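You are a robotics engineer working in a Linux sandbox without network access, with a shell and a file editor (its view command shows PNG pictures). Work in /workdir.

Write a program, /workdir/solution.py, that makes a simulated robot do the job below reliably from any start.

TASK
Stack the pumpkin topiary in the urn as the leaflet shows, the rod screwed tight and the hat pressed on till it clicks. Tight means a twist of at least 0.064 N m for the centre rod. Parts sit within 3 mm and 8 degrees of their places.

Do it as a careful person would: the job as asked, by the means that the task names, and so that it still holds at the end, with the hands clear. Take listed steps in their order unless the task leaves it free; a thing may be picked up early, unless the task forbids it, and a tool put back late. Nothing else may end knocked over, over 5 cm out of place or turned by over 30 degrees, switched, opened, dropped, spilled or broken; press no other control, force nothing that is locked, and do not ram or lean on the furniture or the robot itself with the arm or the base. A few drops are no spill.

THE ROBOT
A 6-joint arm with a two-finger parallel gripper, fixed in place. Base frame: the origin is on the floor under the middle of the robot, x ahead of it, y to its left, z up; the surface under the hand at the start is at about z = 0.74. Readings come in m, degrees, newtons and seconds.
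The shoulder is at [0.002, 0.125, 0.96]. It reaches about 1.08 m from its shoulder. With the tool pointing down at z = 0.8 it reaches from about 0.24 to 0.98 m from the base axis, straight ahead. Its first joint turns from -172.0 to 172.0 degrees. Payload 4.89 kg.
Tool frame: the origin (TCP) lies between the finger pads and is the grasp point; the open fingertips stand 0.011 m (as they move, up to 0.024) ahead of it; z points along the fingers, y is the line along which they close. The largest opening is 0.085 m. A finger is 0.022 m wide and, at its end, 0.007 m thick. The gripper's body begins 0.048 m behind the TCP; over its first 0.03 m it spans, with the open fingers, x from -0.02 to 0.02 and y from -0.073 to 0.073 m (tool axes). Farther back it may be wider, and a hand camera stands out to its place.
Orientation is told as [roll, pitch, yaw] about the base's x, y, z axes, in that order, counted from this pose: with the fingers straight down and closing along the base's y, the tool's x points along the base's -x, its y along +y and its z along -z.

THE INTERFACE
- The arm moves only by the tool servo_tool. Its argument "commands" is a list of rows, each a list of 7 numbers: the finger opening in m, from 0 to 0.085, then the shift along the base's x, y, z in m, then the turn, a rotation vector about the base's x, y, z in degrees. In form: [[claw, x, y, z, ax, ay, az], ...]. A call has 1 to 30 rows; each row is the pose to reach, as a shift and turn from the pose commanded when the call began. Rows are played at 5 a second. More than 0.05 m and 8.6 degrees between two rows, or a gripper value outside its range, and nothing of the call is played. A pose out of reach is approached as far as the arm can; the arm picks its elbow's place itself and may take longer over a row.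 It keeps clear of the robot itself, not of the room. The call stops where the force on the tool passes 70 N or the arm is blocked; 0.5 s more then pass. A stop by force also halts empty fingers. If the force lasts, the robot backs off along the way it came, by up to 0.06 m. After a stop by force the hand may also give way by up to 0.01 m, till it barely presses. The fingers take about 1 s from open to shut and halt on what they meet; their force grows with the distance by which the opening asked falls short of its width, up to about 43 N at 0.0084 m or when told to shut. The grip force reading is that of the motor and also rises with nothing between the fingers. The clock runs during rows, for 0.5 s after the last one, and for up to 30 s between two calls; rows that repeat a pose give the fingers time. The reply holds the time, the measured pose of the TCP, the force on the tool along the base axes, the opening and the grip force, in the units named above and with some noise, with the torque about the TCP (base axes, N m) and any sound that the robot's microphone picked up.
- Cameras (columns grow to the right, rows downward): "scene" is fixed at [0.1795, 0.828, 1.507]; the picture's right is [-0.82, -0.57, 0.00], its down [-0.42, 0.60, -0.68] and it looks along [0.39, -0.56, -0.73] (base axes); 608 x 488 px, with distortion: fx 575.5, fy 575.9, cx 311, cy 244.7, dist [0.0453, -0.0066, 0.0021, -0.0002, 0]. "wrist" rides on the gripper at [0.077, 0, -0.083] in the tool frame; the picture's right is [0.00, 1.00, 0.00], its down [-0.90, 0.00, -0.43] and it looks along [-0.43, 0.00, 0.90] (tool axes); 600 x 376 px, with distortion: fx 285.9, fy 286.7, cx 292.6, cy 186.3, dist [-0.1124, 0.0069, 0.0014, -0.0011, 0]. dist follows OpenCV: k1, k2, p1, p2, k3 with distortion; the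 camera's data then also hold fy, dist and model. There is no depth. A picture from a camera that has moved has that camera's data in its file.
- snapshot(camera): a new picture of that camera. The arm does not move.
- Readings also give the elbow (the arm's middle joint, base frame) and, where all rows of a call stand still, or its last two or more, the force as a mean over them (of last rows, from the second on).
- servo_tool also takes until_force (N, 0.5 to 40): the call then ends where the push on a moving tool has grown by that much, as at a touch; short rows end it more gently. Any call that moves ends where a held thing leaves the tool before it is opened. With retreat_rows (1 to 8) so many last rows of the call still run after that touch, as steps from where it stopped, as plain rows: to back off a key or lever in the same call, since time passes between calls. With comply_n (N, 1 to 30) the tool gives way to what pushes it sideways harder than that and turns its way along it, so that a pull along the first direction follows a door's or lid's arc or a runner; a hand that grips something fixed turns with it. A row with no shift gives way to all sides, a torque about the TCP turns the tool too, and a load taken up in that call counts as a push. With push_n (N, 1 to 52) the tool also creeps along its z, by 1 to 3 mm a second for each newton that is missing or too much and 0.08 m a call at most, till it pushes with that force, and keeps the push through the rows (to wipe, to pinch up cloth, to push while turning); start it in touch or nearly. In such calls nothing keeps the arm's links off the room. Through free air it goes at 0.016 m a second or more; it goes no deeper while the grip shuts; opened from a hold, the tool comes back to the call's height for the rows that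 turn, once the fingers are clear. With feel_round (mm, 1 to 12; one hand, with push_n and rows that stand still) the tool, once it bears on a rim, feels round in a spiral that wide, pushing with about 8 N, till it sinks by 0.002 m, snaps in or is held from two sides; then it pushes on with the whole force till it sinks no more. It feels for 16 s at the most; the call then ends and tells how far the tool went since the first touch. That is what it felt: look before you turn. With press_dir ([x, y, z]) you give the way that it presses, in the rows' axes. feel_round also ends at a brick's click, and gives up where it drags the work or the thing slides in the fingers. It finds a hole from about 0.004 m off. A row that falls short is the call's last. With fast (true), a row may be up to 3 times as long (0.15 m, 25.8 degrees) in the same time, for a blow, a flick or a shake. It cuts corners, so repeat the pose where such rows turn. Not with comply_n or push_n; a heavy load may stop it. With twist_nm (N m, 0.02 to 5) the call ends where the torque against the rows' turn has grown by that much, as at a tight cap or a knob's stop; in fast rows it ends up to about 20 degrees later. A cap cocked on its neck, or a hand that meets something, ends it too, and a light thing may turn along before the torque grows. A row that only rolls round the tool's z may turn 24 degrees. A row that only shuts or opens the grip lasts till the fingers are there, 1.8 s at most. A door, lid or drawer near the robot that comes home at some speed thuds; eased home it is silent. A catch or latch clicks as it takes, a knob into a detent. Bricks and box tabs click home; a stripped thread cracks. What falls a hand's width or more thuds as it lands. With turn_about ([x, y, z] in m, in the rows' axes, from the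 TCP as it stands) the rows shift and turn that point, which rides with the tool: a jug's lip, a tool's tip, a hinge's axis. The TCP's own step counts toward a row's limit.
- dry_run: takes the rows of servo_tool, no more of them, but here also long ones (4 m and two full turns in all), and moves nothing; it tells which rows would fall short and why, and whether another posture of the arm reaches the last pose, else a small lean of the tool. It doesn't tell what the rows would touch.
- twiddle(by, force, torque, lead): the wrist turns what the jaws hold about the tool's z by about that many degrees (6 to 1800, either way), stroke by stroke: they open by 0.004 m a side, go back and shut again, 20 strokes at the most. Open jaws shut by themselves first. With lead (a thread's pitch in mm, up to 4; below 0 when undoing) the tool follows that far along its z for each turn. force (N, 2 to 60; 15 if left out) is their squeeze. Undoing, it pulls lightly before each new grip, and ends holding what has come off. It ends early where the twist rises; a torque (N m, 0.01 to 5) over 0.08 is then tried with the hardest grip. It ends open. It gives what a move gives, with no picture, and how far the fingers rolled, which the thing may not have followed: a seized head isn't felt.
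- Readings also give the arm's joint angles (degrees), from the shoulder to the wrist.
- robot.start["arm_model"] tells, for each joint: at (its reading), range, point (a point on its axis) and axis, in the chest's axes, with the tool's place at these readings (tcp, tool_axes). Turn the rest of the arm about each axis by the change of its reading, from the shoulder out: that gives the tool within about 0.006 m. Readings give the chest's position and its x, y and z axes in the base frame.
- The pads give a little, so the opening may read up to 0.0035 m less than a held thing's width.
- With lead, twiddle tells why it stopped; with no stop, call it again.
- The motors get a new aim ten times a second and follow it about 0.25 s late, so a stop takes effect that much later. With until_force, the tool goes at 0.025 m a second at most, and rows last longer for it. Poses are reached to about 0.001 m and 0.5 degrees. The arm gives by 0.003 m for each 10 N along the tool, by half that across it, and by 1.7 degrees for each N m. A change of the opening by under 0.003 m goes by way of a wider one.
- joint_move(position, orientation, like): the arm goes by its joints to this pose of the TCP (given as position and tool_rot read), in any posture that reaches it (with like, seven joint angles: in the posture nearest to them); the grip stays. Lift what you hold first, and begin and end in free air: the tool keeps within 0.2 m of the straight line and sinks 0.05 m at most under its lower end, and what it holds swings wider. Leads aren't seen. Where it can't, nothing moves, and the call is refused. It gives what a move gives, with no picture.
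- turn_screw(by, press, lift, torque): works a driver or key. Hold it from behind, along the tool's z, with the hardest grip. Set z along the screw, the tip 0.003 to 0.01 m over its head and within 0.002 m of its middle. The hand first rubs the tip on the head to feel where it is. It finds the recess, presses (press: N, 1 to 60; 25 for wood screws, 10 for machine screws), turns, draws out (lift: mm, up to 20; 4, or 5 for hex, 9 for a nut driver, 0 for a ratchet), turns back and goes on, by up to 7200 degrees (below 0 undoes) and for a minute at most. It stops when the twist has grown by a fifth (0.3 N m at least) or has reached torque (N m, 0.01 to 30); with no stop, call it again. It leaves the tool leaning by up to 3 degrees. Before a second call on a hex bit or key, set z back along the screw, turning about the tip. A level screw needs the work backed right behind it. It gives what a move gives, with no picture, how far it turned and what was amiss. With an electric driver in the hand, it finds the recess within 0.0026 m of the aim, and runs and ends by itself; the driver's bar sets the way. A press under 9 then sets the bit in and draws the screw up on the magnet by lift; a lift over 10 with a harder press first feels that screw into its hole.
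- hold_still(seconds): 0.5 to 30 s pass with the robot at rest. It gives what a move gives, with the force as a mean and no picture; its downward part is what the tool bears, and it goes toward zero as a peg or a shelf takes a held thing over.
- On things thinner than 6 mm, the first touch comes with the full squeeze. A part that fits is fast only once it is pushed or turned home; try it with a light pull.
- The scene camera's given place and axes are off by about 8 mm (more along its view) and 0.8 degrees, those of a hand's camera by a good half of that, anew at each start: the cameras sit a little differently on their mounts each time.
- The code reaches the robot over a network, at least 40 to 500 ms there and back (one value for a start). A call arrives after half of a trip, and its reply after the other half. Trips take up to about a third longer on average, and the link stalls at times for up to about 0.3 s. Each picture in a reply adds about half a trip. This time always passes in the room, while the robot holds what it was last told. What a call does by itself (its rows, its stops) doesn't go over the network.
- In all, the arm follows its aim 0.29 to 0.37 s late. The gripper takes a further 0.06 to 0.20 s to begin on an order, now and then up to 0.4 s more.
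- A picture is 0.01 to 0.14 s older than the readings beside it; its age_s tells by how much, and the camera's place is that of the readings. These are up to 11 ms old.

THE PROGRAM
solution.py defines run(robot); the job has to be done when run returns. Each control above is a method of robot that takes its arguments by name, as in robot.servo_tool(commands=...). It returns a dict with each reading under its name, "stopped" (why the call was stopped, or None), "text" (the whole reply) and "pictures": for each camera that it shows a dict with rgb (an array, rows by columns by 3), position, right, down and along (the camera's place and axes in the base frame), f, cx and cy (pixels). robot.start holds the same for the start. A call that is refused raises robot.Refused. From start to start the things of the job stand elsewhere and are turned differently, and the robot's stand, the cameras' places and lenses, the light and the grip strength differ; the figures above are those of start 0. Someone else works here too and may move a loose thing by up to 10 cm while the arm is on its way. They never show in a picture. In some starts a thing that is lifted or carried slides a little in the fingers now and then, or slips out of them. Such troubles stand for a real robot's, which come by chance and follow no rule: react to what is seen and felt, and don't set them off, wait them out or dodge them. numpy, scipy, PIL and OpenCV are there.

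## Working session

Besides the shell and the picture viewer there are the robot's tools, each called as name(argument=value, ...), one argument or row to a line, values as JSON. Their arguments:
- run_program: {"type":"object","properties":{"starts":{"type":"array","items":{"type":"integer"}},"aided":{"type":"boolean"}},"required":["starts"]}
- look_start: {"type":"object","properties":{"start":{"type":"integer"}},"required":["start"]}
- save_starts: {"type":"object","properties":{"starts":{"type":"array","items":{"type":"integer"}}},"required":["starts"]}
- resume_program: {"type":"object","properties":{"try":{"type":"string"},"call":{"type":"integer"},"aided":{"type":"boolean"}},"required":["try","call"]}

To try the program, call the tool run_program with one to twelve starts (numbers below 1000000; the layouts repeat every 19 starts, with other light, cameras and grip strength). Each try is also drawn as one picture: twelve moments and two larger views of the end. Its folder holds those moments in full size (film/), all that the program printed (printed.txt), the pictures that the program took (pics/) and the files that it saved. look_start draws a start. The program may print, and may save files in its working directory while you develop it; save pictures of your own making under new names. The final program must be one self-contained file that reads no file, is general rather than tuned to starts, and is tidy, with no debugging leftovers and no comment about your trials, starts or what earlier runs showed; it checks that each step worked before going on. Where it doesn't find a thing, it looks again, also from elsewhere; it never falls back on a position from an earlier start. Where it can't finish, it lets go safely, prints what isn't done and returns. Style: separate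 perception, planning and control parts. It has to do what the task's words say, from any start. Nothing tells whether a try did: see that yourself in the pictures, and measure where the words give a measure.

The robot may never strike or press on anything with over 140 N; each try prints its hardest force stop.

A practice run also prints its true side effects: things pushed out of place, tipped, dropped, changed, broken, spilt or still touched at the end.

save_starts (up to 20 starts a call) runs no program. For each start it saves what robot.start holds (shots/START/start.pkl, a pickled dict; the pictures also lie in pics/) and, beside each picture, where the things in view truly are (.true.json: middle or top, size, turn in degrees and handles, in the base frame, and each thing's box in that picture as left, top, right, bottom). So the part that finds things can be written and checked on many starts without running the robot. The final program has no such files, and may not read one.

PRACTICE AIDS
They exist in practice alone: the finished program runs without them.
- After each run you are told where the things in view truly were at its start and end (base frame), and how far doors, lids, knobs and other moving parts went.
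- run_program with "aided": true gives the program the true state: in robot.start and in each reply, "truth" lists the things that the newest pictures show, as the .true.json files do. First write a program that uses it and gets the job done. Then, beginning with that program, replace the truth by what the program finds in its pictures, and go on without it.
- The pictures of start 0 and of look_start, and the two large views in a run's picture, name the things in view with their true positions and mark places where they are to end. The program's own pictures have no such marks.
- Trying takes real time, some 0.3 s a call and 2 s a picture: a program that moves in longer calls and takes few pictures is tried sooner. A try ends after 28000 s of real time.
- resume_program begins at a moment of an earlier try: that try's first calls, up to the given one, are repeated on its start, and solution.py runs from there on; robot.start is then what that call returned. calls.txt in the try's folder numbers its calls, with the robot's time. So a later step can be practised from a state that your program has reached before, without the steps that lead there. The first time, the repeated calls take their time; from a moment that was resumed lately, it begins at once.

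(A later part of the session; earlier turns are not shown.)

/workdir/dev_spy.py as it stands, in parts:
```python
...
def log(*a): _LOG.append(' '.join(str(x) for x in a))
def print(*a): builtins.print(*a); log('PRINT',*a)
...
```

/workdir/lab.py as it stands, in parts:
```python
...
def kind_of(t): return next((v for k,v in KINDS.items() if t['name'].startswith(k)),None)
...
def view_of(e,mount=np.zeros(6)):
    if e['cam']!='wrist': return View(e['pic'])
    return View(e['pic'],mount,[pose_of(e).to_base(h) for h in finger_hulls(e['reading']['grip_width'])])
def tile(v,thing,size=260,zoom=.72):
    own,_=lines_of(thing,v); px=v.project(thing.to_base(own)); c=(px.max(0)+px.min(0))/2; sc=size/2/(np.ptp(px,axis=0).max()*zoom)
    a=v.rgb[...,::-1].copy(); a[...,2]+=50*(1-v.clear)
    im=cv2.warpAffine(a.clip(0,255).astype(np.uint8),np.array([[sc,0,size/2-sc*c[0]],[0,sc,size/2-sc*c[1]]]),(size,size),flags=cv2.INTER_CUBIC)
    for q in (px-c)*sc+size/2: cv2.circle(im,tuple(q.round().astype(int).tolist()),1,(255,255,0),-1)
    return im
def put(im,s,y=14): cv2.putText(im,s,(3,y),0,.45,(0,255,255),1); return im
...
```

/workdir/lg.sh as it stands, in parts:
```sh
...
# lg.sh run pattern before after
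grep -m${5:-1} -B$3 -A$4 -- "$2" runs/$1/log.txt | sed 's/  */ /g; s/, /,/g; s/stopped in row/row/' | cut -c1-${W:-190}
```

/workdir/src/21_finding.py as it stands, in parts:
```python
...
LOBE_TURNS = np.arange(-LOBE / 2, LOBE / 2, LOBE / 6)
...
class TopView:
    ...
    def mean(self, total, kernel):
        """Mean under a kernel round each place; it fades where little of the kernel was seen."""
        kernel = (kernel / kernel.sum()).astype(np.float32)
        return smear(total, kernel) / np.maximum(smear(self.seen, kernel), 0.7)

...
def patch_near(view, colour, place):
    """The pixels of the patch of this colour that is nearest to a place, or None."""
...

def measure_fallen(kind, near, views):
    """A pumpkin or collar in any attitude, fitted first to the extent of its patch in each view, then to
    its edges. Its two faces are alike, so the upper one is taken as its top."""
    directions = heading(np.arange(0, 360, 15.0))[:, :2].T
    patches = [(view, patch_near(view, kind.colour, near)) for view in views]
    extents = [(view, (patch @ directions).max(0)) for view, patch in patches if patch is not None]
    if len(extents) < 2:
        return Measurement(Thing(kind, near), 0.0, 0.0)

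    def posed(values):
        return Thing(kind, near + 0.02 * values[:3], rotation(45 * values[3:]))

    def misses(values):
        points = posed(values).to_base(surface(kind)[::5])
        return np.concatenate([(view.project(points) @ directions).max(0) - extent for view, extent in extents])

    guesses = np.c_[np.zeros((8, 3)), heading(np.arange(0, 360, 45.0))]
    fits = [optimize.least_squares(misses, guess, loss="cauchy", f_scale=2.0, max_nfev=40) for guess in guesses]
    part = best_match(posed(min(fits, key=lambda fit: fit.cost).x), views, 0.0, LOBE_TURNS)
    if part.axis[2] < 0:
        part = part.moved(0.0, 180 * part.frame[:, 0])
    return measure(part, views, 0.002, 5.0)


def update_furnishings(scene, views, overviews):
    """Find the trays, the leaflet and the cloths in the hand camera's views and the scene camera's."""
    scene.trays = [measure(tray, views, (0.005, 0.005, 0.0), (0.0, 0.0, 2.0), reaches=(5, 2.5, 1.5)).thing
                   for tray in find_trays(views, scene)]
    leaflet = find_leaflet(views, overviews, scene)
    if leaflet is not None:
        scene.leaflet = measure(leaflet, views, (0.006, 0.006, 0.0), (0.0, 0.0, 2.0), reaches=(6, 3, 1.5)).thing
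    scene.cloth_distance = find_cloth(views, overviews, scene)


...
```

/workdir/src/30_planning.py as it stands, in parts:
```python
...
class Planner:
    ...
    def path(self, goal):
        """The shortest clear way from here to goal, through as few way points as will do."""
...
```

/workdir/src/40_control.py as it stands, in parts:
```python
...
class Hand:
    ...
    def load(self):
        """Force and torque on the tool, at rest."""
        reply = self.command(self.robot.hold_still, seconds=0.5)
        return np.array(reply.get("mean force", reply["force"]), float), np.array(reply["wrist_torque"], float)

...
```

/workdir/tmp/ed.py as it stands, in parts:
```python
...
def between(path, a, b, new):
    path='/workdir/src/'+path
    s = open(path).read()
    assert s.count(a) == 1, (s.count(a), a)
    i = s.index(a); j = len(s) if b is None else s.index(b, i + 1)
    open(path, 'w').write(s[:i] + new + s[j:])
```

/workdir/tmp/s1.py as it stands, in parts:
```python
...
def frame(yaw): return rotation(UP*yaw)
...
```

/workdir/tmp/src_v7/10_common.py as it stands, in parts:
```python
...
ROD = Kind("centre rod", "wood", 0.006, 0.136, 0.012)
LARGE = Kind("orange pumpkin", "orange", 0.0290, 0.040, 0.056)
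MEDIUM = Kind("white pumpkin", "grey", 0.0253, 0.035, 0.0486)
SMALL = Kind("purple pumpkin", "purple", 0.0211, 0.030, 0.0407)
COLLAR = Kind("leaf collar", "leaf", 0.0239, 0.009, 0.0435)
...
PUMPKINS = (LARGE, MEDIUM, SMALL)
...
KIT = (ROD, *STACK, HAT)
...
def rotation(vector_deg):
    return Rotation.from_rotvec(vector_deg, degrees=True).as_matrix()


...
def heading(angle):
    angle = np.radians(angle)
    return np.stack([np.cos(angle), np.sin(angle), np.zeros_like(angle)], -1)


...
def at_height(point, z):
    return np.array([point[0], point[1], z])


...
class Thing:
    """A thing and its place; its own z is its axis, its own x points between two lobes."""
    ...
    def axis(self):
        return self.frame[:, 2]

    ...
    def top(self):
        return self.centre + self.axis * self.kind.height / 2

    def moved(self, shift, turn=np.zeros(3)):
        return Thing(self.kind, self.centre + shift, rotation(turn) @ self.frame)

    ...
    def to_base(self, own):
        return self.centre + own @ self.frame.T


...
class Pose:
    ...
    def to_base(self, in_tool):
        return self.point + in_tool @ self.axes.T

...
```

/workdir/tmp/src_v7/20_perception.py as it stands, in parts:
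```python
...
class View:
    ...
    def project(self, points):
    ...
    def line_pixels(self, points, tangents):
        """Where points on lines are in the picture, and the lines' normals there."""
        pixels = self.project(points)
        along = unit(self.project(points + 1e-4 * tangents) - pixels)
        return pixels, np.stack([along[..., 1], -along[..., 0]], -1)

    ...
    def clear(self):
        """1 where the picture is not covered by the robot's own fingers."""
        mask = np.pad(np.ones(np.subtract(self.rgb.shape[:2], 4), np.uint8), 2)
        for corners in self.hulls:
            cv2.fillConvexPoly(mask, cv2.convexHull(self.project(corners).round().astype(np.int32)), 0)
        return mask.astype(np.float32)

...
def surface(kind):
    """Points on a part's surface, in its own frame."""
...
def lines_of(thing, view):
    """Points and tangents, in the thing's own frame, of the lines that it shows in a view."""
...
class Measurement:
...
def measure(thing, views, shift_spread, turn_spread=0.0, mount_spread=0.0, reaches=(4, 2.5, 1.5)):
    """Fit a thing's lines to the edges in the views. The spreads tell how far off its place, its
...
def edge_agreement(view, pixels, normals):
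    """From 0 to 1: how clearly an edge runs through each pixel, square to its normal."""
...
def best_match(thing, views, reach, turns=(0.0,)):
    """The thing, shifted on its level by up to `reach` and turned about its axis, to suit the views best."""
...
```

```bash
cd /workdir && for s in 82 83 84 85 86 87; do echo == $s; grep -E "^(M measure_fallen|DROPPED|PRINT)" runs/051_start$s/log.txt | sed 's/  */ /g; s/M measure_fallen//; s/moved \[[^]]*\]//' | cut -c1-170 | head -40; done
```

```text
== 82
DROPPED 0 small 67@0.761 r0.14
 purple pumpkin [0.5264 0.1887 0.7609] tilt 67.3 sup 0.93 vis 1.00  err [-0.6 0.7 -0.1] truetilt 67 yawerr -1.1
 purple pumpkin [0.4629 0.1692 0.7547] tilt 15.8 sup 0.80 vis 1.00  err [-1.1 0.2 -0.3] truetilt 0 yawerr -1.1
 purple pumpkin [0.4558 0.1653 0.7547] tilt 16.7 sup 0.84 vis 1.00  err [-1.2 0.3 -0.3] truetilt 0 yawerr -2.6
DROPPED 1 small 180@0.755 r0.50
 purple pumpkin [ 0.4993 -0.2313 0.7553] tilt 17.4 sup 0.79 vis 1.00  err [-0.7 -0.3 0.3] truetilt 180 yawerr -1.4
 purple pumpkin [0.4598 0.1605 0.7549] tilt 17.8 sup 0.80 vis 1.00  err [-1.2 -0.5 -0.1] truetilt 180 yawerr 1.1
 purple pumpkin [0.4537 0.1651 0.7546] tilt 16.2 sup 0.80 vis 1.00  err [-1.3 0.1 -0.4] truetilt 180 yawerr -2.8
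DROPPED 2 small 117@0.021 r0.30
DROPPED 3 leaf 0@0.744 r0.11+0@0.744 r0.30
 leaf collar [0.5439 0.5172 0.7445] tilt 1.6 sup 0.95 vis 1.00  err [-0.1 0.2 0.5] truetilt 0 yawerr 0.3
 leaf collar [0.5484 0.2437 0.744 ] tilt 1.2 sup 0.98 vis 1.00  err [-0.6 0.7 0. ] truetilt 0 yawerr -0.1
DROPPED 7 leaf 0@0.744 r0.11+0@0.744 r0.30
 leaf collar [0.5438 0.517 0.7445] tilt 1.9 sup 0.97 vis 1.00  err [-0.2 0. 0.5] truetilt 0 yawerr 0.5
 leaf collar [0.5488 0.2456 0.7439] tilt 1.1 sup 0.99 vis 1.00  err [-0.2 0.6 -0.1] truetilt 0 yawerr -0.6
PRINT 0 small 67@0.761 r0.14 > 0@0.755 r0.21; 1 small 180@0.755 r0.50 > 180@0.755 r0.22; 2 small 117@0.021 r0.30 > 114@0.021 r0.24; 3 leaf 0@0.744 r0.11+0@0.744 r0.30; 7 
== 83
DROPPED 0 small 180@0.755 r0.18
 purple pumpkin [0.5194 0.3436 0.7534] tilt 18.0 sup 0.83 vis 1.00  err [-0.6 -1.4 -1.6] truetilt 180 yawerr -3.3
 purple pumpkin [0.5091 0.37 0.7518] tilt 9.1 sup 0.85 vis 1.00  err [-0.9 -1. -3.2] truetilt 180 yawerr -0.4
 purple pumpkin [0.5118 0.378 0.7529] tilt 14.4 sup 0.82 vis 1.00  err [-1.2 -1. -2.1] truetilt 180 yawerr -3.2
DROPPED 1 small 0@0.755 r0.12
 purple pumpkin [0.5693 0.4454 0.7552] tilt 65.4 sup 0.73 vis 1.00  err [0.3 0.4 0.2] truetilt 0 yawerr 18.6
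PRINT Trying again: the purple pumpkin is no longer where it was.
 purple pumpkin [0.5688 0.4457 0.755 ] tilt 18.0 sup 0.80 vis 1.00  err [-0.2 0.7 -0. ] truetilt 0 yawerr 4.3
 purple pumpkin [0.5068 0.3842 0.7531] tilt 16.8 sup 0.85 vis 1.00  err [-1.2 -0.8 -1.9] truetilt 0 yawerr -4.5
 purple pumpkin [0.5106 0.3708 0.7522] tilt 15.2 sup 0.88 vis 1.00  err [-0.4 -1.2 -2.8] truetilt 0 yawerr -2.5
DROPPED 2 small 180@0.755 r0.09
 purple pumpkin [0.5988 0.3926 0.752 ] tilt 20.2 sup 0.81 vis 1.00  err [-1.2 -1.4 -3. ] truetilt 180 yawerr 4.6
 purple pumpkin [0.5043 0.3773 0.752 ] tilt 14.6 sup 0.86 vis 1.00  err [-0.7 -1.7 -3. ] truetilt 180 yawerr -2.9
 purple pumpkin [0.5072 0.3719 0.7519] tilt 11.4 sup 0.85 vis 1.00  err [-0.8 -1.1 -3.1] truetilt 180 yawerr -2.2
DROPPED 3 leaf 180@0.744 r0.11+0@0.744 r0.40
 leaf collar [0.4719 0.7546 0.7447] tilt 2.0 sup 0.98 vis 1.00  err [-0.1 0.6 0.7] truetilt 0 yawerr -0.1
 leaf collar [0.5886 0.4588 0.7437] tilt 1.4 sup 0.97 vis 1.00  err [-0.4 0.8 -0.3] truetilt 180 yawerr -0.4
DROPPED 4 small 0@0.755 r0.15
 purple pumpkin [0.5795 0.3154 0.755 ] tilt 63.0 sup 0.76 vis 1.00  err [-0.5 0.4 -0. ] truetilt 0 yawerr -6.9
 purple pumpkin [0.5135 0.4068 0.7512] tilt 2.1 sup 0.93 vis 1.00  err [-1.5 -2.2 -3.8] truetilt 0 yawerr 0.3
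DROPPED 5 small 180@0.755 r0.21
 purple pumpkin [0.4887 0.4735 0.7552] tilt 63.2 sup 0.76 vis 1.00  err [-0.3 0.5 0.2] truetilt 180 yawerr 4.6
PRINT Trying again: the purple pumpkin is no longer where it was.
 purple pumpkin [0.4884 0.4731 0.7551] tilt 64.2 sup 0.71 vis 1.00  err [-0.6 0.1 0.1] truetilt 180 yawerr 18.1
 purple pumpkin [0.5092 0.3782 0.7579] tilt 66.2 sup 0.99 vis 1.00  err [-0.8 -0.8 -3.1] truetilt 113 yawerr 2.0
 purple pumpkin [0.5126 0.3778 0.7524] tilt 14.1 sup 0.86 vis 1.00  err [-1.4 -1.2 -2.6] truetilt 180 yawerr -1.8
DROPPED 6 small 180@0.755 r0.11
 purple pumpkin [0.5894 0.3676 0.7521] tilt 9.4 sup 0.88 vis 1.00  err [-1.6 -1.4 -2.9] truetilt 180 yawerr -0.3
 purple pumpkin [0.5064 0.3745 0.7522] tilt 13.0 sup 0.83 vis 1.00  err [-1.6 -1.5 -2.8] truetilt 180 yawerr -1.5
 purple pumpkin [0.5085 0.3737 0.7525] tilt 14.6 sup 0.83 vis 1.00  err [-0.5 -1.3 -2.5] truetilt 180 yawerr -3.0
DROPPED 7 leaf 180@0.744 r0.12+0@0.744 r0.40
 leaf collar [0.4718 0.7545 0.7445] tilt 1.7 sup 0.98 vis 1.00  err [-0.2 0.5 0.5] truetilt 0 yawerr -0.1
 leaf collar [0.5725 0.4553 0.7446] tilt 2.2 sup 0.98 vis 1.00  err [0.5 0.3 0.6] truetilt 180 yawerr 0.2
PRINT 0 small 180@0.755 r0.18; 1 small 0@0.755 r0.12 > 0@0.755 r0.18; 2 small 180@0.755 r0.09 > 180@0.755 r0.19; 3 leaf 180@0.744 r0.11+0@0.744 r0.40; 4 small 0@0.755 r0.
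== 84
PRINT Trying again: the views of the urn do not agree.
DROPPED 0 small 180@0.755 r0.27
 purple pumpkin [0.3195 0.338 0.7507] tilt 7.2 sup 0.80 vis 1.00  err [-1.5 -2. -4.3] truetilt 180 yawerr 1.3
PRINT Trying again: the purple pumpkin is no longer where it was.
 purple pumpkin [0.3195 0.3381 0.7502] tilt 1.4 sup 0.96 vis 1.00  err [-1.5 -1.9 -4.8] truetilt 180 yawerr -0.5
DROPPED 1 small 23@0.758 r0.12
 purple pumpkin [0.6597 0.2737 0.758 ] tilt 64.3 sup 0.61 vis 1.00  err [-0.3 0.7 -0. ] truetilt 23 yawerr -11.8
 purple pumpkin [0.3888 0.2953 0.7535] tilt 14.7 sup 0.81 vis 1.00  err [-1.2 -0.7 -1.5] truetilt 0 yawerr -2.3
 purple pumpkin [0.3947 0.2829 0.753 ] tilt 14.1 sup 0.81 vis 1.00  err [-1.3 -1.1 -2. ] truetilt 0 yawerr -2.8
DROPPED 2 small 0@0.755 r0.14
 purple pumpkin [0.462 0.3039 0.7548] tilt 20.2 sup 0.82 vis 1.00  err [-1. -0.1 -0.2] truetilt 0 yawerr -1.7
 purple pumpkin [0.3907 0.2816 0.7534] tilt 14.3 sup 0.80 vis 1.00  err [-1.3 -0.4 -1.6] truetilt 0 yawerr -1.8
 purple pumpkin [0.3946 0.2852 0.7539] tilt 16.1 sup 0.77 vis 1.00  err [-0.4 -0.8 -1.1] truetilt 0 yawerr -3.1
DROPPED 3 leaf 0@0.744 r0.13+0@0.744 r0.23
 leaf collar [0.4001 0.4966 0.7447] tilt 1.3 sup 0.97 vis 1.00  err [0.1 0.6 0.7] truetilt 0 yawerr 0.0
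 leaf collar [0.4615 0.3691 0.745 ] tilt 1.6 sup 0.99 vis 1.00  err [0.5 0.1 1. ] truetilt 0 yawerr -0.3
DROPPED 4 small 33@0.759 r0.13
 purple pumpkin [0.4648 0.4028 0.7595] tilt 35.4 sup 0.93 vis 1.00  err [-0.2 0.8 0.5] truetilt 33 yawerr -0.2
 purple pumpkin [0.3976 0.2906 0.7538] tilt 16.2 sup 0.81 vis 1.00  err [-1.4 -0.4 -1.2] truetilt 0 yawerr -1.5
 purple pumpkin [0.3942 0.2838 0.7539] tilt 18.0 sup 0.78 vis 1.00  err [-0.8 -0.2 -1.1] truetilt 0 yawerr -3.6
DROPPED 5 small 180@0.755 r0.29
 purple pumpkin [0.3933 0.1578 0.7559] tilt 22.3 sup 0.76 vis 1.00  err [-0.7 -0.2 0.9] truetilt 180 yawerr -1.8
 purple pumpkin [0.3926 0.2793 0.7541] tilt 17.0 sup 0.78 vis 1.00  err [-0.4 -0.7 -0.9] truetilt 180 yawerr -2.0
 purple pumpkin [0.3944 0.2811 0.7538] tilt 21.3 sup 0.80 vis 1.00  err [-0.6 -0.9 -1.2] truetilt 180 yawerr -3.6
DROPPED 6 small 0@0.755 r0.10
 purple pumpkin [0.6921 0.348 0.7537] tilt 17.9 sup 0.76 vis 1.00  err [ 1.1 0. -1.3] truetilt 0 yawerr -3.8
 purple pumpkin [0.4017 0.2909 0.7533] tilt 16.3 sup 0.82 vis 1.00  err [-1.3 -1.1 -1.7] truetilt 0 yawerr -2.8
 purple pumpkin [0.3958 0.2827 0.7538] tilt 17.1 sup 0.83 vis 1.00  err [-1.2 -0.3 -1.2] truetilt 0 yawerr -3.5
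DROPPED 7 leaf 0@0.744 r0.10+0@0.744 r0.23
 leaf collar [0.5074 0.4271 0.7447] tilt 1.6 sup 0.96 vis 1.00  err [0.4 1.1 0.7] truetilt 0 yawerr -0.1
 leaf collar [0.4001 0.4967 0.7449] tilt 1.4 sup 0.96 vis 1.00  err [0.1 0.7 0.9] truetilt 0 yawerr -0.1
PRINT 0 small 180@0.755 r0.27; 1 small 23@0.758 r0.12 > 0@0.755 r0.21; 2 small 0@0.755 r0.14 > 0@0.755 r0.22; 3 leaf 0@0.744 r0.13+0@0.744 r0.23; 4 small 33@0.759 r0.13 >
== 85
DROPPED 0 small 180@0.755 r0.14
 purple pumpkin [ 0.2931 -0.5 0.7526] tilt 50.9 sup 0.83 vis 1.00  err [ 0.1 2. -2.4] truetilt 180 yawerr -15.6
PRINT Trying again: the fingers cannot get at the purple pumpkin.
 purple pumpkin [ 0.2932 -0.4997 0.7518] tilt 50.7 sup 0.82 vis 1.00  err [ 0.2 2.3 -3.2] truetilt 180 yawerr -18.4
PRINT Trying again: the fingers cannot get at the purple pumpkin.
 purple pumpkin [ 0.2932 -0.4998 0.7518] tilt 50.0 sup 0.86 vis 1.00  err [ 0.2 2.2 -3.2] truetilt 180 yawerr -16.8
PRINT Trying again: the fingers cannot get at the purple pumpkin.
 purple pumpkin [ 0.2933 -0.5 0.7522] tilt 49.9 sup 0.84 vis 1.00  err [ 0.3 2. -2.8] truetilt 180 yawerr -16.2
PRINT Trying again: the fingers cannot get at the purple pumpkin.
 purple pumpkin [ 0.2933 -0.4997 0.7517] tilt 51.0 sup 0.84 vis 1.00  err [ 0.3 2.3 -3.3] truetilt 180 yawerr -18.0
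PRINT Trying again: the fingers cannot get at the purple pumpkin.
 purple pumpkin [ 0.2934 -0.4996 0.7513] tilt 50.9 sup 0.87 vis 1.00  err [ 0.4 2.4 -3.7] truetilt 180 yawerr -19.4
PRINT Trying again: the fingers cannot get at the purple pumpkin.
DROPPED 1 small 0@0.755 r0.36
 purple pumpkin [ 0.09 -0.8244 0.7532] tilt 5.7 sup 0.93 vis 1.00  err [-1. -1.4 -1.8] truetilt 0 yawerr -0.9
 purple pumpkin [ 0.4809 -0.4331 0.7551] tilt 18.6 sup 0.76 vis 1.00  err [-0.1 0.9 0.1] truetilt 0 yawerr 1.3
 purple pumpkin [ 0.4857 -0.4303 0.755 ] tilt 20.5 sup 0.79 vis 1.00  err [-0.3 0.7 0. ] truetilt 0 yawerr -0.8
DROPPED 2 small 90@0.021 r1.27
 purple pumpkin [1.4292 0.0951 0.0025] tilt 76.9 sup 0.93 vis 1.00  err [ 12.2 6.1 -18.5] truetilt 90 yawerr 20.4
PRINT Trying again: the fingers cannot get at the purple pumpkin.
 purple pumpkin [1.4292 0.0945 0.0034] tilt 81.6 sup 0.95 vis 1.00  err [ 12.2 5.5 -17.6] truetilt 90 yawerr 9.0
PRINT Trying again: the fingers cannot get at the purple pumpkin.
 purple pumpkin [1.4307e+00 9.5800e-02 1.0000e-04] tilt 78.4 sup 0.99 vis 1.00  err [ 13.7 6.8 -20.9] truetilt 90 yawerr 17.3
PRINT Trying again: the fingers cannot get at the purple pumpkin.
 purple pumpkin [ 1.4357 0.0983 -0.0074] tilt 76.1 sup 0.92 vis 1.00  err [ 18.7 9.3 -28.4] truetilt 90 yawerr -10.0
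PRINT Trying again: the fingers cannot get at the purple pumpkin.
 purple pumpkin [1.4257 0.0933 0.0067] tilt 82.2 sup 0.99 vis 1.00  err [ 8.7 4.3 -14.3] truetilt 90 yawerr 9.8
PRINT Trying again: the fingers cannot get at the purple pumpkin.
 purple pumpkin [1.4296 0.0952 0.0021] tilt 77.7 sup 0.99 vis 1.00  err [ 12.6 6.2 -18.9] truetilt 90 yawerr -2.9
PRINT Trying again: the fingers cannot get at the purple pumpkin.
DROPPED 3 leaf 0@0.744 r0.11+0@0.748 r0.19
 leaf collar [ 0.5667 -0.6323 0.7489] tilt 1.4 sup 0.87 vis 1.00  err [-0.3 -0.3 0.9] truetilt 0 yawerr -0.2
 leaf collar [ 0.4226 -0.5176 0.7443] tilt 1.8 sup 0.99 vis 1.00  err [0.6 0.4 0.3] truetilt 0 yawerr -0.2
DROPPED 7 leaf 0@0.744 r0.11+0@0.748 r0.19
 leaf collar [ 0.5667 -0.6324 0.7487] tilt 1.6 sup 0.89 vis 1.00  err [-0.3 -0.4 0.7] truetilt 0 yawerr -0.1
 leaf collar [ 0.4206 -0.5119 0.7446] tilt 2.3 sup 0.98 vis 1.00  err [0.6 0.1 0.6] truetilt 0 yawerr -0.3
PRINT 0 small 180@0.755 r0.14 GAVEUP; 1 small 0@0.755 r0.36 > 0@0.755 r0.22; 2 small 90@0.021 r1.27 GAVEUP > 90@0.021 r1.25; 3 leaf 0@0.744 r0.11+0@0.748 r0.19; 7 leaf 0@
== 86
DROPPED 0 small 0@0.755 r0.14
 purple pumpkin [0.4355 0.3365 0.7554] tilt 18.2 sup 0.77 vis 1.00  err [-0.5 0.5 0.4] truetilt 0 yawerr 1.9
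 purple pumpkin [0.4237 0.2117 0.7548] tilt 17.3 sup 0.78 vis 1.00  err [-0.3 -0.3 -0.2] truetilt 0 yawerr -1.3
 purple pumpkin [0.4168 0.2009 0.7546] tilt 17.7 sup 0.79 vis 1.00  err [-1.2 -1.1 -0.4] truetilt 0 yawerr -4.7
DROPPED 1 small 0@0.755 r0.32
 purple pumpkin [0.3811 0.0048 0.7554] tilt 20.5 sup 0.77 vis 1.00  err [-0.9 -0.2 0.4] truetilt 0 yawerr -2.9
 purple pumpkin [0.4245 0.1974 0.7549] tilt 17.7 sup 0.80 vis 1.00  err [-0.5 -0.6 -0.1] truetilt 0 yawerr -2.7
 purple pumpkin [0.4198 0.1991 0.7544] tilt 16.8 sup 0.83 vis 1.00  err [-1.2 -0.9 -0.6] truetilt 0 yawerr -0.4
DROPPED 2 small 0@0.825 r0.04
 purple pumpkin [0.5501 0.2344 0.8253] tilt 25.0 sup 0.70 vis 1.00  err [ 0.1 -0.6 0.3] truetilt 0 yawerr 1.5
 purple pumpkin [0.4281 0.1973 0.7549] tilt 69.2 sup 0.71 vis 1.00  err [ 0.1 0.3 -0.1] truetilt 0 yawerr -19.2
 purple pumpkin [0.4228 0.2118 0.7596] tilt 68.0 sup 0.94 vis 1.00  err [-1.2 -0.2 -0.4] truetilt 67 yawerr 3.3
DROPPED 3 leaf 0@0.748 r0.13+0@0.744 r0.15
 leaf collar [0.7018 0.3139 0.7449] tilt 1.3 sup 0.98 vis 1.00  err [-0.2 -0.1 0.9] truetilt 0 yawerr 0.4
 leaf collar [0.5577 0.398 0.7488] tilt 2.3 sup 0.97 vis 1.00  err [-0.3 -0. 0.8] truetilt 0 yawerr -0.4
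DROPPED 4 small 180@0.755 r0.24
 purple pumpkin [0.4248 0.0691 0.7558] tilt 22.7 sup 0.75 vis 1.00  err [-0.2 -0.9 0.8] truetilt 180 yawerr -1.3
 purple pumpkin [0.4321 0.1977 0.7548] tilt 17.6 sup 0.84 vis 1.00  err [-0.9 -0.3 -0.2] truetilt 180 yawerr -2.6
 purple pumpkin [0.4302 0.201 0.7544] tilt 17.6 sup 0.81 vis 1.00  err [-0.8 -1. -0.6] truetilt 180 yawerr -2.5
DROPPED 5 small 0@0.755 r0.16
 purple pumpkin [0.4173 0.3428 0.7552] tilt 15.0 sup 0.81 vis 1.00  err [-0.7 0.8 0.2] truetilt 0 yawerr 2.0
 purple pumpkin [0.4247 0.2125 0.7541] tilt 17.3 sup 0.80 vis 1.00  err [-1.3 -0.5 -0.9] truetilt 0 yawerr -3.5
 purple pumpkin [0.4273 0.1991 0.7541] tilt 16.5 sup 0.82 vis 1.00  err [-0.7 -0.9 -0.9] truetilt 0 yawerr -1.6
DROPPED 6 small 0@0.825 r0.03
 purple pumpkin [0.5791 0.2464 0.8257] tilt 12.2 sup 0.89 vis 0.97  err [ 0.1 -0.6 0.7] truetilt 0 yawerr 1.4
 purple pumpkin [0.4293 0.2041 0.7547] tilt 15.5 sup 0.80 vis 1.00  err [-0.7 -0.9 -0.3] truetilt 0 yawerr -2.5
 purple pumpkin [0.4189 0.2028 0.7549] tilt 19.9 sup 0.79 vis 1.00  err [-1.1 -1.2 -0.1] truetilt 0 yawerr -2.5
DROPPED 7 leaf 0@0.748 r0.13+0@0.744 r0.15
 leaf collar [0.7016 0.3139 0.7447] tilt 1.3 sup 0.99 vis 1.00  err [-0.4 -0.1 0.7] truetilt 0 yawerr 0.3
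 leaf collar [0.5581 0.3987 0.7487] tilt 2.1 sup 0.98 vis 1.00  err [ 0.1 -0.3 0.7] truetilt 0 yawerr 0.3
PRINT 0 small 0@0.755 r0.14 > 0@0.755 r0.15; 1 small 0@0.755 r0.32 > 0@0.755 r0.15; 2 small 0@0.825 r0.04 > 0@0.755 r0.15; 3 leaf 0@0.748 r0.13+0@0.744 r0.15; 4 small 180
== 87
PRINT Trying again: the purple pumpkin is no longer where it was.
DROPPED 0 small 0@0.759 r0.20
 purple pumpkin [ 0.0684 -0.657 0.7547] tilt 52.6 sup 0.85 vis 1.00  err [ 2.4 3. -4.3] truetilt 0 yawerr 3.3
 purple pumpkin [ 0.2814 -0.4767 0.7544] tilt 17.2 sup 0.84 vis 1.00  err [ 1.4 1.3 -0.6] truetilt 0 yawerr 0.8
 purple pumpkin [ 0.2909 -0.4643 0.7548] tilt 21.7 sup 0.74 vis 1.00  err [ 0.9 0.7 -0.2] truetilt 0 yawerr 4.3
DROPPED 1 small 90@0.021 r1.32
DROPPED 3 leaf 16@0.754 r0.14+0@0.744 r0.33
 leaf collar [ 0.6007 -0.6368 0.7451] tilt 1.6 sup 0.98 vis 1.00  err [0.7 0.2 1.1] truetilt 0 yawerr -0.1
 leaf collar [ 0.3895 -0.5998 0.7545] tilt 16.1 sup 0.93 vis 1.00  err [0.5 0.2 0.5] truetilt 16 yawerr 1.3
 leaf collar [ 0.6006 -0.6368 0.745 ] tilt 1.8 sup 0.98 vis 1.00  err [0.6 0.2 1. ] truetilt 0 yawerr 0.0
 leaf collar [ 0.3198 -0.4701 0.7454] tilt 2.4 sup 0.97 vis 1.00  err [ 0.8 -0.1 1.4] truetilt 0 yawerr -0.3
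DROPPED 7 leaf 22@0.753 r0.11+0@0.744 r0.33
 leaf collar [ 0.6006 -0.6368 0.7448] tilt 1.5 sup 0.98 vis 1.00  err [0.6 0.2 0.8] truetilt 0 yawerr 0.1
 leaf collar [ 0.3557 -0.5993 0.753 ] tilt 23.1 sup 0.95 vis 1.00  err [ 0.7 -0.3 -0. ] truetilt 22 yawerr 0.9
 leaf collar [ 0.6007 -0.6369 0.745 ] tilt 1.6 sup 0.97 vis 1.00  err [0.7 0.1 1. ] truetilt 0 yawerr -0.1
 leaf collar [ 0.3176 -0.4705 0.7447] tilt 2.0 sup 0.98 vis 1.00  err [0.6 0.5 0.7] truetilt 0 yawerr -0.4
PRINT 0 small 0@0.759 r0.20 > 0@0.755 r0.22; 1 small 90@0.021 r1.32 > 90@0.021 r1.27; 3 leaf 16@0.754 r0.14+0@0.744 r0.33 > 0@0.744 r0.21+0@0.744 r0.33; 7 leaf 22@0.753 r
```

```bash
cd /workdir && cat ds.py; sed -n 1,40p lab.py; cat tmp/surv.py | head -40; grep -B8 -m1 "M measure_fallen" runs/051_start82/log.txt | cut -c1-150; grep -l "measure_fallen" runs/*/log.txt | tr '\n' ' '
```

```text
import pickle,cv2,numpy as np,glob
from show import sheet
def load(run):
    L=pickle.load(open(f'/workdir/runs/{run}/log.pkl','rb'))
    for e in L:
        if 'pic' in e: e['pic']['rgb']=cv2.imdecode(e['pic']['rgb'],1)
    return L
def bgr(e,label=True):
    a=e['pic']['rgb'][:,:,::-1].copy()
    if label: cv2.putText(a,e['tag'],(5,20),0,.6,(0,0,255),2)
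    return a
exec(open('/workdir/src/10_common.py').read())
exec(open('/workdir/src/20_perception.py').read())
import os,sys,time
if os.path.exists('/workdir/src/21_finding.py'): exec(open('/workdir/src/21_finding.py').read())
from ds import *
RUNS=['008_start0']+[f'009_start{k}' for k in range(1,7)]+[f'012_start{k}' for k in (7,8,9,10,20,21)]
KINDS={'large':LARGE,'medium':MEDIUM,'small':SMALL,'leaf ':COLLAR,'centre':ROD,'witch':HAT}
def kind_of(t): return next((v for k,v in KINDS.items() if t['name'].startswith(k)),None)
def truth_part(t):
    c=np.array(t['centre'],float); k=kind_of(t)
    if not t['tilt']: c[2]=(np.mean(t['foot_top_z']) if t['foot_top_z'][0]>.75 else t['foot_top_z'][0]+k.height/2)
    return Thing(k,c,rotation(UP*t['yaw']))
def shot(k):
    s=pickle.load(open(f'/workdir/shots/{k}/start.pkl','rb'))
    import json
    T=json.load(open(glob.glob(f'/workdir/shots/{k}/**/*scene*.true.json',recursive=True)[0]))
    return s,(T if isinstance(T,list) else T['things'])
MOUNTS=pickle.load(open('/workdir/tmp/mounts.pkl','rb'))
def pose_of(e):
    r=e['reading']; return Pose(np.array(r['position']),r['tool_rot'][2],r['tool_rot'][1],r['tool_rot'][0])
def view_of(e,mount=np.zeros(6)):
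    if e['cam']!='wrist': return View(e['pic'])
    return View(e['pic'],mount,[pose_of(e).to_base(h) for h in finger_hulls(e['reading']['grip_width'])])
def tile(v,thing,size=260,zoom=.72):
    own,_=lines_of(thing,v); px=v.project(thing.to_base(own)); c=(px.max(0)+px.min(0))/2; sc=size/2/(np.ptp(px,axis=0).max()*zoom)
    a=v.rgb[...,::-1].copy(); a[...,2]+=50*(1-v.clear)
    im=cv2.warpAffine(a.clip(0,255).astype(np.uint8),np.array([[sc,0,size/2-sc*c[0]],[0,sc,size/2-sc*c[1]]]),(size,size),flags=cv2.INTER_CUBIC)
    for q in (px-c)*sc+size/2: cv2.circle(im,tuple(q.round().astype(int).tolist()),1,(255,255,0),-1)
    return im
def put(im,s,y=14): cv2.putText(im,s,(3,y),0,.45,(0,255,255),1); return im
np.set_printoptions(precision=4,suppress=True,linewidth=170)
import sys; sys.path.insert(0,'/workdir')
exec(open('/workdir/lab.py').read())
def surveys():
    out=[]
    for p in sorted(glob.glob('/workdir/runs/0[1-9]*/log.pkl')):
        run=p.split('/')[-2]
        if int(run[:3])<18: continue
        L=pickle.load(open(p,'rb'))
        sc=[i for i,e in enumerate(L) if e['cam']=='scene' and e['mount'] is not None]
        if len(sc)<2: continue
        a,b=sc[-2],sc[-1]
        if b-a!=4 or len(L)<b+7: continue
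        after=L[b+6]
        if not np.any(after['mount']): continue
        T={}
        for e in L[:b+7]:
            for t in e['truth'] or []: T[t['name']+('%.2f'%t['centre'][0] if 'collar' in t['name'] else '')]=t
        out.append(dict(run=run,high=L[a+1:b],over=[L[a],L[b]],close=L[b+1:b+6],mount=after['mount'],moss=after['moss'],T=T))
    return out
def dec(e):
    e=dict(e); p=dict(e['pic']); p['rgb']=cv2.imdecode(p['rgb'],1); e['pic']=p; return e
def build(s):
    V=lambda es:[view_of(dec(e),s['mount']) for e in es]
    sc=Scene(); sc.moss=s['moss']; sc.table=sc.moss[2]-MOSS_HEIGHT
    return sc,V(s['high']),V(s['close']),V(s['over'])
def true_leaflet(s):
    t=next((t for n,t in s['T'].items() if 'leaflet' in n),None)
    if t is None: return None
    yaw=t['yaw']+90
    return Thing(LEAFLET,at_height(np.array(t['centre'])-.095*heading(yaw),.74),rotation(yaw*UP))
if __name__=='__main__':
    S=surveys(); pickle.dump(S,open('/workdir/tmp/surveys.pkl','wb')); print(len(S))
    seen=set()
    for s in S:
        l=true_leaflet(s); k=int(s['run'].split('start')[1])%19
        if l is not None and k not in seen:
            seen.add(k); o=l.to_own(s['moss']); print(k,'yaw-az %.0f'%wrap(l.yaw-azimuth(s['moss'])),'yaw %.0f'%l.yaw,'urn in leaflet',o[:2].round(2), 'r %.2f'%np.hypot(*l.centre[:2]))
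M find_patches [array([0.52676939, 0.186523  , 0.75189551])]
M update_parts [('orange', [0.77, -0.005]), ('witch ', [0.692, 0.449]), ('centre', [0.69, 0.374]), ('leaf c', [0.55, 0.241]), ('leaf c', [0.544, 0.517
  . 72 end 72.4 [0.535, 0.1896, 0.8503] [0.3, 0.0, -152.9] F [-0.4, 0.4, -0.6] T [-0.03, 0.01, -0.01] g 0.085 0.1  dry2  
  # 73 PIC 18 wrist end
  . 76 end 73.7 [0.5353, 0.1896, 0.8498] [0.0, -0.2, -157.6] F [0.8, -1.0, -0.8] T [-0.02, -0.01, -0.02] g 0.085 0.1  dry2  
  # 77 PIC 19 wrist end
  . 80 end 76.5 [0.5286, 0.1958, 0.8492] [0.0, -0.2, -102.3] F [-0.7, 0.9, 0.7] T [0.02, -0.02, -0.01] g 0.085 0.1  dry2  
  # 81 PIC 20 wrist end
M measure_fallen purple pumpkin [0.5264 0.1887 0.7609] tilt 67.3 sup 0.93 vis 1.00 moved [0. 0. 0.] err [-0.6  0.7 -0.1] truetilt 67 yawerr -1.1
runs/033_start0/log.txt runs/033_start1/log.txt runs/033_start12/log.txt runs/033_start6/log.txt runs/034_start7/log.txt runs/035_start5/log.txt runs/036_start10/log.txt runs/036_start12/log.txt runs/036_start3/log.txt runs/036_start7/log.txt runs/037_start12/log.txt runs/039_start0/log.txt runs/039_start13/log.txt runs/039_start16/log.txt runs/039_start8/log.txt runs/040_start8/log.txt runs/041_start0/log.txt runs/042_start8/log.txt runs/043_start0/log.txt runs/051_start82/log.txt runs/051_start83/log.txt runs/051_start84/log.txt runs/051_start85/log.txt runs/051_start86/log.txt runs/051_start87/log.txt 
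```

```bash
cd /workdir && cat > tmp/fal.py <<'EOF'
import sys,re; sys.path.insert(0,'/workdir')
exec(open('/workdir/lab.py').read())
def make():
    out=[]
    for f in sorted(glob.glob('/workdir/runs/*/log.txt')):
        txt=open(f).read()
        if 'M measure_fallen' not in txt: continue
        L=pickle.load(open(f[:-3]+'pkl','rb')); pics=[]
        for l in txt.splitlines():
            m=re.match(r'\s+# \d+ PIC (\d+) wrist',l)
            if m: pics.append(int(m[1]))
            m=re.match(r'M measure_fallen\w* (\w+ \w+) \[(.*?)\]',l)
            if m:
                kind={'purple pumpkin':SMALL,'leaf collar':COLLAR,'white pumpkin':MEDIUM,'orange pumpkin':LARGE}[m[1]]
                c=np.array(m[2].split(),float); es=[L[i] for i in pics[-3:]]
                T=[t for e in es for t in e['truth'] or [] if kind_of(t) is kind]
                if not T or c[2]<.7: continue
                t=min(T,key=lambda t:np.linalg.norm(t['centre']-c))
                out.append(dict(run=f.split('/')[-2],kind=kind.name,near=at_height(c,.752),es=es,t=t))
    pickle.dump(out,open('/workdir/tmp/fallen.pkl','wb')); return out
def dec(e):
    e=dict(e); p=dict(e['pic']); p['rgb']=cv2.imdecode(p['rgb'],1); e['pic']=p; return e
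def views_of(d): return [view_of(dec(e),e['mount']) for e in d['es']]
BYNAME={k.name:k for k in KIT}
if __name__=='__main__':
    D=make(); print(len(D),D[-1]['t'])
    from collections import Counter
    print(Counter((d['kind'],min(d['t']['tilt'],180-d['t']['tilt'])>3) for d in D))
    P=[d for d in D if 'purple' in d['kind']]
    sel=[d for d in P if 3<d['t']['tilt']<177]+P[1:3]
    ims=[]
    for d in sel:
        V=views_of(d); r=measure_fallen(SMALL,d['near'],V)
        ims.append(np.vstack([put(tile(v,r.thing,200),'%d/%d %.2f'%(r.thing.tilt,d['t']['tilt'],r.support)) for v in V]))
    cv2.imwrite('/workdir/tmp/a.png',np.hstack(ims))
EOF
timeout 400 python3 tmp/fal.py
```

```text
261 {'name': 'leaf collar', 'centre': [0.317, -0.471, 0.744], 'size': [0.047, 0.047, 0.009], 'yaw': -45.0, 'tilt': 0, 'foot_top_z': [0.74, 0.749]}
Counter({('leaf collar', False): 147, ('purple pumpkin', False): 67, ('leaf collar', True): 42, ('purple pumpkin', True): 5})
```

View /workdir/tmp/a.png

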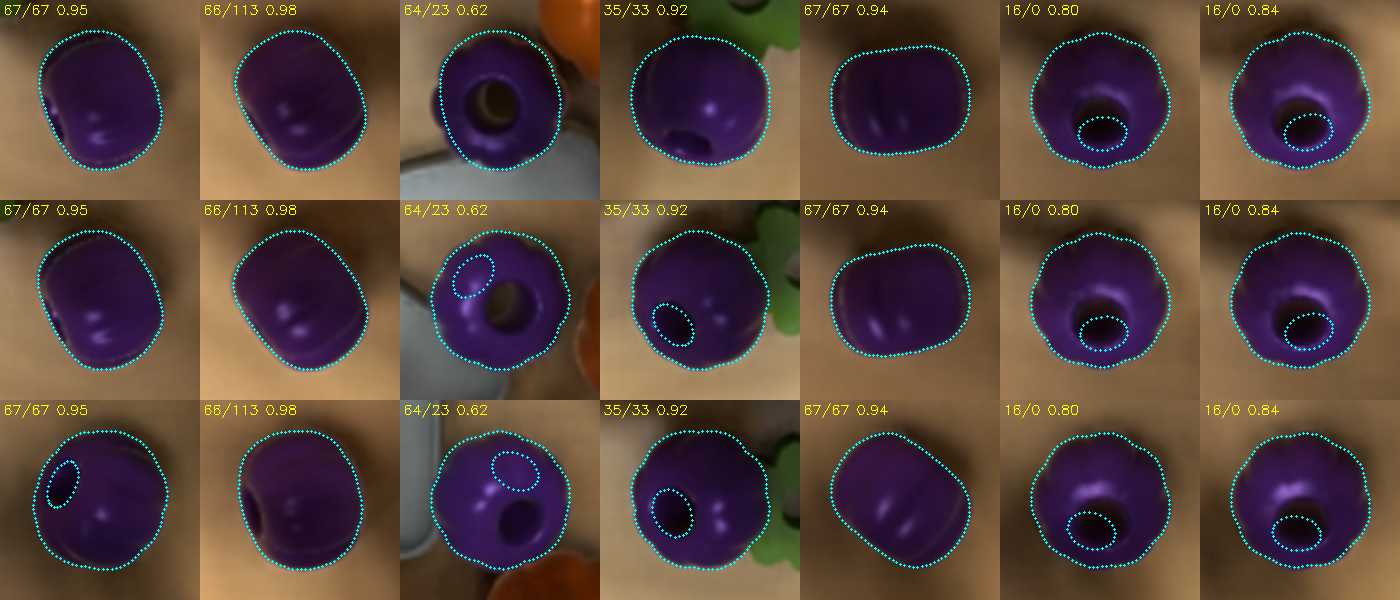

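```bash
cd /workdir && cat > tmp/e36.py <<'EOF'
from ed import *
between('21_finding.py','def measure_fallen(kind','def update_furnishings','''def measure_fallen(kind, near, views):
    """A pumpkin or collar in any attitude, fitted first to the extent of its patch in each view, then to its
    edges. A pumpkin's extent says little of its attitude, so many are tried. The upper face counts as the top."""
    directions = heading(np.arange(0, 360, 15.0))[:, :2].T
    patches = [(view, patch_near(view, kind.colour, near)) for view in views]
    extents = [(view, (patch @ directions).max(0)) for view, patch in patches if patch is not None]
    if len(extents) < 2:
        return Measurement(Thing(kind, near), 0.0, 0.0)

    def posed(values):
        return Thing(kind, near + 0.02 * values[:3], rotation(45 * values[3:]))

    def misses(values):
        points = posed(values).to_base(surface(kind)[::5])
        return np.concatenate([(view.project(points) @ directions).max(0) - extent for view, extent in extents])

    starts = np.c_[np.zeros((8, 3)), heading(np.arange(0, 360, 45.0))]
    fits = [optimize.least_squares(misses, start, loss="cauchy", f_scale=2.0, max_nfev=40) for start in starts]
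    guesses = [posed(min(fits, key=lambda fit: fit.cost).x)]
    if kind in PUMPKINS:
        guesses += [Thing(kind, guesses[0].centre, rotation(tilt * heading(way)))
                    for tilt, step in ((0, 360), (18, 60), (36, 36), (54, 30)) for way in np.arange(0.0, 360, step)]
    found = max((measure(best_match(guess, views, 0.0, LOBE_TURNS), views, 0.002, 5.0) for guess in guesses),
                key=lambda each: each.support)
    return replace(found, thing=found.thing.moved(0.0, 180 * found.thing.frame[:, 0] * (found.thing.axis[2] < 0)))


''')
EOF
cd tmp && python3 e36.py && cd .. && cat > tmp/fal2.py <<'EOF'
exec(open('/workdir/tmp/fal.py').read().split("if __name__")[0])
D=pickle.load(open('/workdir/tmp/fallen.pkl','rb'))
P=[d for d in D if 'purple' in d['kind']][int(sys.argv[1])::2]
for d in P:
    V=views_of(d); t0=time.process_time(); r=measure_fallen(SMALL,d['near'],V); tt=min(d['t']['tilt'],180-d['t']['tilt'])
    print('%s %.1f/%d s%.2f z%.1f %.0fs;'%(d['run'][-2:],r.thing.tilt,tt,r.support,1e3*(r.thing.centre[2]-d['t']['centre'][2]),time.process_time()-t0),end=' ',flush=True)
EOF
(OMP_NUM_THREADS=1 timeout 500 python3 tmp/fal2.py 0 > tmp/o0.txt 2>&1 & OMP_NUM_THREADS=1 timeout 500 python3 tmp/fal2.py 1 > tmp/o1.txt 2>&1; wait); cat tmp/o0.txt; echo; cat tmp/o1.txt
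```

```text
82 67.3/67 s0.95 z-0.0 3s; 82 1.5/0 s0.90 z-0.6 2s; 82 1.6/0 s0.90 z-0.6 2s; 83 1.8/0 s0.89 z-2.1 2s; 83 2.3/0 s0.91 z-2.4 2s; 83 0.9/0 s0.81 z-0.4 2s; 83 1.8/0 s0.93 z-3.3 2s; 83 2.5/0 s0.92 z-3.5 2s; 83 1.4/0 s0.88 z-0.9 3s; 83 1.5/0 s0.89 z-0.2 2s; 83 66.2/67 s0.98 z-3.1 2s; 83 1.8/0 s0.96 z-2.9 2s; 83 1.9/0 s0.93 z-3.0 2s; 84 1.3/0 s0.97 z-4.8 2s; 84 1.8/0 s0.86 z-2.0 2s; 84 2.2/0 s0.86 z-1.2 3s; 84 2.0/0 s0.85 z-2.1 2s; 84 2.0/0 s0.87 z-1.6 3s; 84 1.6/0 s0.77 z-0.1 3s; 84 1.9/0 s0.87 z-2.0 3s; 84 2.3/0 s0.86 z-2.3 3s; 85 1.5/0 s0.98 z-3.0 2s; 85 1.8/0 s0.98 z-3.7 3s; 85 1.7/0 s0.98 z-3.5 2s; 85 5.9/0 s0.93 z-1.8 2s; 85 2.0/0 s0.87 z-0.0 3s; 86 1.9/0 s0.86 z-0.8 3s; 86 1.7/0 s0.84 z0.1 3s; 86 1.9/0 s0.88 z-1.2 3s; 86 1.7/0 s0.86 z-0.8 3s; 86 1.8/0 s0.84 z0.1 3s; 86 2.0/0 s0.89 z-1.2 3s; 86 2.2/0 s0.88 z-1.4 2s; 86 2.4/0 s0.92 z0.3 2s; 86 2.0/0 s0.85 z-0.9 3s; 87 0.2/0 s0.88 z-1.0 3s; 
82 1.8/0 s0.85 z-0.7 3s; 82 1.5/0 s0.87 z-0.2 3s; 82 1.8/0 s0.93 z-0.8 2s; 83 1.9/0 s0.96 z-3.3 2s; 83 19.7/0 s0.84 z0.4 3s; 83 1.8/0 s0.90 z-2.7 3s; 83 2.5/0 s0.83 z-3.5 2s; 83 2.2/0 s0.94 z-3.2 2s; 83 7.7/0 s0.94 z-3.7 2s; 83 1.3/0 s0.91 z-0.3 3s; 83 2.1/0 s0.92 z-2.9 2s; 83 2.1/0 s0.94 z-2.9 2s; 84 2.2/0 s0.95 z-4.4 2s; 84 22.7/23 s0.80 z0.2 3s; 84 2.6/0 s0.90 z-2.4 2s; 84 2.2/0 s0.85 z-2.0 2s; 84 31.0/33 s0.93 z0.2 3s; 84 2.5/0 s0.84 z-2.0 3s; 84 1.5/0 s0.88 z-1.6 3s; 84 2.6/0 s0.77 z-2.2 3s; 84 2.3/0 s0.88 z-2.1 2s; 85 1.8/0 s0.98 z-3.4 2s; 85 1.6/0 s0.99 z-3.3 2s; 85 1.5/0 s0.99 z-3.5 2s; 85 2.1/0 s0.87 z-0.3 3s; 86 2.0/0 s0.86 z-0.0 3s; 86 1.8/0 s0.83 z-0.8 3s; 86 2.0/0 s0.85 z-0.7 3s; 86 0.6/0 s0.90 z-0.1 3s; 86 65.8/67 s0.94 z-0.0 3s; 86 2.0/0 s0.89 z-0.9 3s; 86 1.8/0 s0.88 z-0.2 3s; 86 2.0/0 s0.89 z-1.3 2s; 86 1.9/0 s0.88 z-0.8 2s; 87 7.9/0 s0.94 z-3.9 3s; 87 10.4/0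 s0.79 z-0.9 3s; 
```

```bash
cd /workdir && cat > tmp/fal3.py <<'EOF'
exec(open('/workdir/tmp/fal.py').read().split("if __name__")[0])
D=pickle.load(open('/workdir/tmp/fallen.pkl','rb'))
P=[d for d in D if 'purple' in d['kind']][int(sys.argv[1])::2]
_m=measure; R=[]
def measure(*a,**k):
    r=_m(*a,**k); R.append(r); return r
def agree(t,V):
    s=[]
    for v in V:
        own,tan=lines_of(t,v); s.append(edge_agreement(v,*v.line_pixels(t.to_base(own),tan@t.frame.T)).mean())
    return np.mean(s)
out=[]
for d in P:
    R.clear(); V=views_of(d); r=measure_fallen(SMALL,d['near'],V); tt=min(d['t']['tilt'],180-d['t']['tilt'])
    out.append((d['run'],tt,[(min(x.thing.tilt,180-x.thing.tilt),x.support,agree(x.thing,V)) for x in R]))
pickle.dump(out,open('/workdir/tmp/f3_%s.pkl'%sys.argv[1],'wb'))
EOF
(OMP_NUM_THREADS=1 timeout 500 python3 tmp/fal3.py 0 & OMP_NUM_THREADS=1 timeout 500 python3 tmp/fal3.py 1; wait); python3 - <<'EOF'
import pickle,numpy as np
O=sum([pickle.load(open('/workdir/tmp/f3_%d.pkl'%k,'rb')) for k in (0,1)],[])
for c,n in ((1,'support'),(2,'agree')):
    fl=[];tl=[]
    for run,tt,R in O:
        R=np.array(R); f=R[:,0]<4
        m=(R[f,c].max() if f.any() else 0)-R[~f,c].max()
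        (fl if tt<4 else tl).append(round(m,3))
    print(n,'flat margin',sorted(fl)[:12],'tilted',tl)
EOF
```

```text
support flat margin [np.float64(-0.022), np.float64(-0.012), np.float64(-0.004), np.float64(-0.001), np.float64(-0.001), np.float64(0.003), np.float64(0.005), np.float64(0.006), np.float64(0.009), np.float64(0.014), np.float64(0.014), np.float64(0.017)] tilted [np.float64(-0.401), np.float64(-0.983), np.float64(-0.799), np.float64(-0.93), np.float64(-0.34)]
agree flat margin [np.float64(0.019), np.float64(0.032), np.float64(0.034), np.float64(0.036), np.float64(0.037), np.float64(0.039), np.float64(0.04), np.float64(0.044), np.float64(0.045), np.float64(0.045), np.float64(0.046), np.float64(0.046)] tilted [np.float64(-0.3), np.float64(-0.894), np.float64(-0.838), np.float64(-0.844), np.float64(-0.404)]
```

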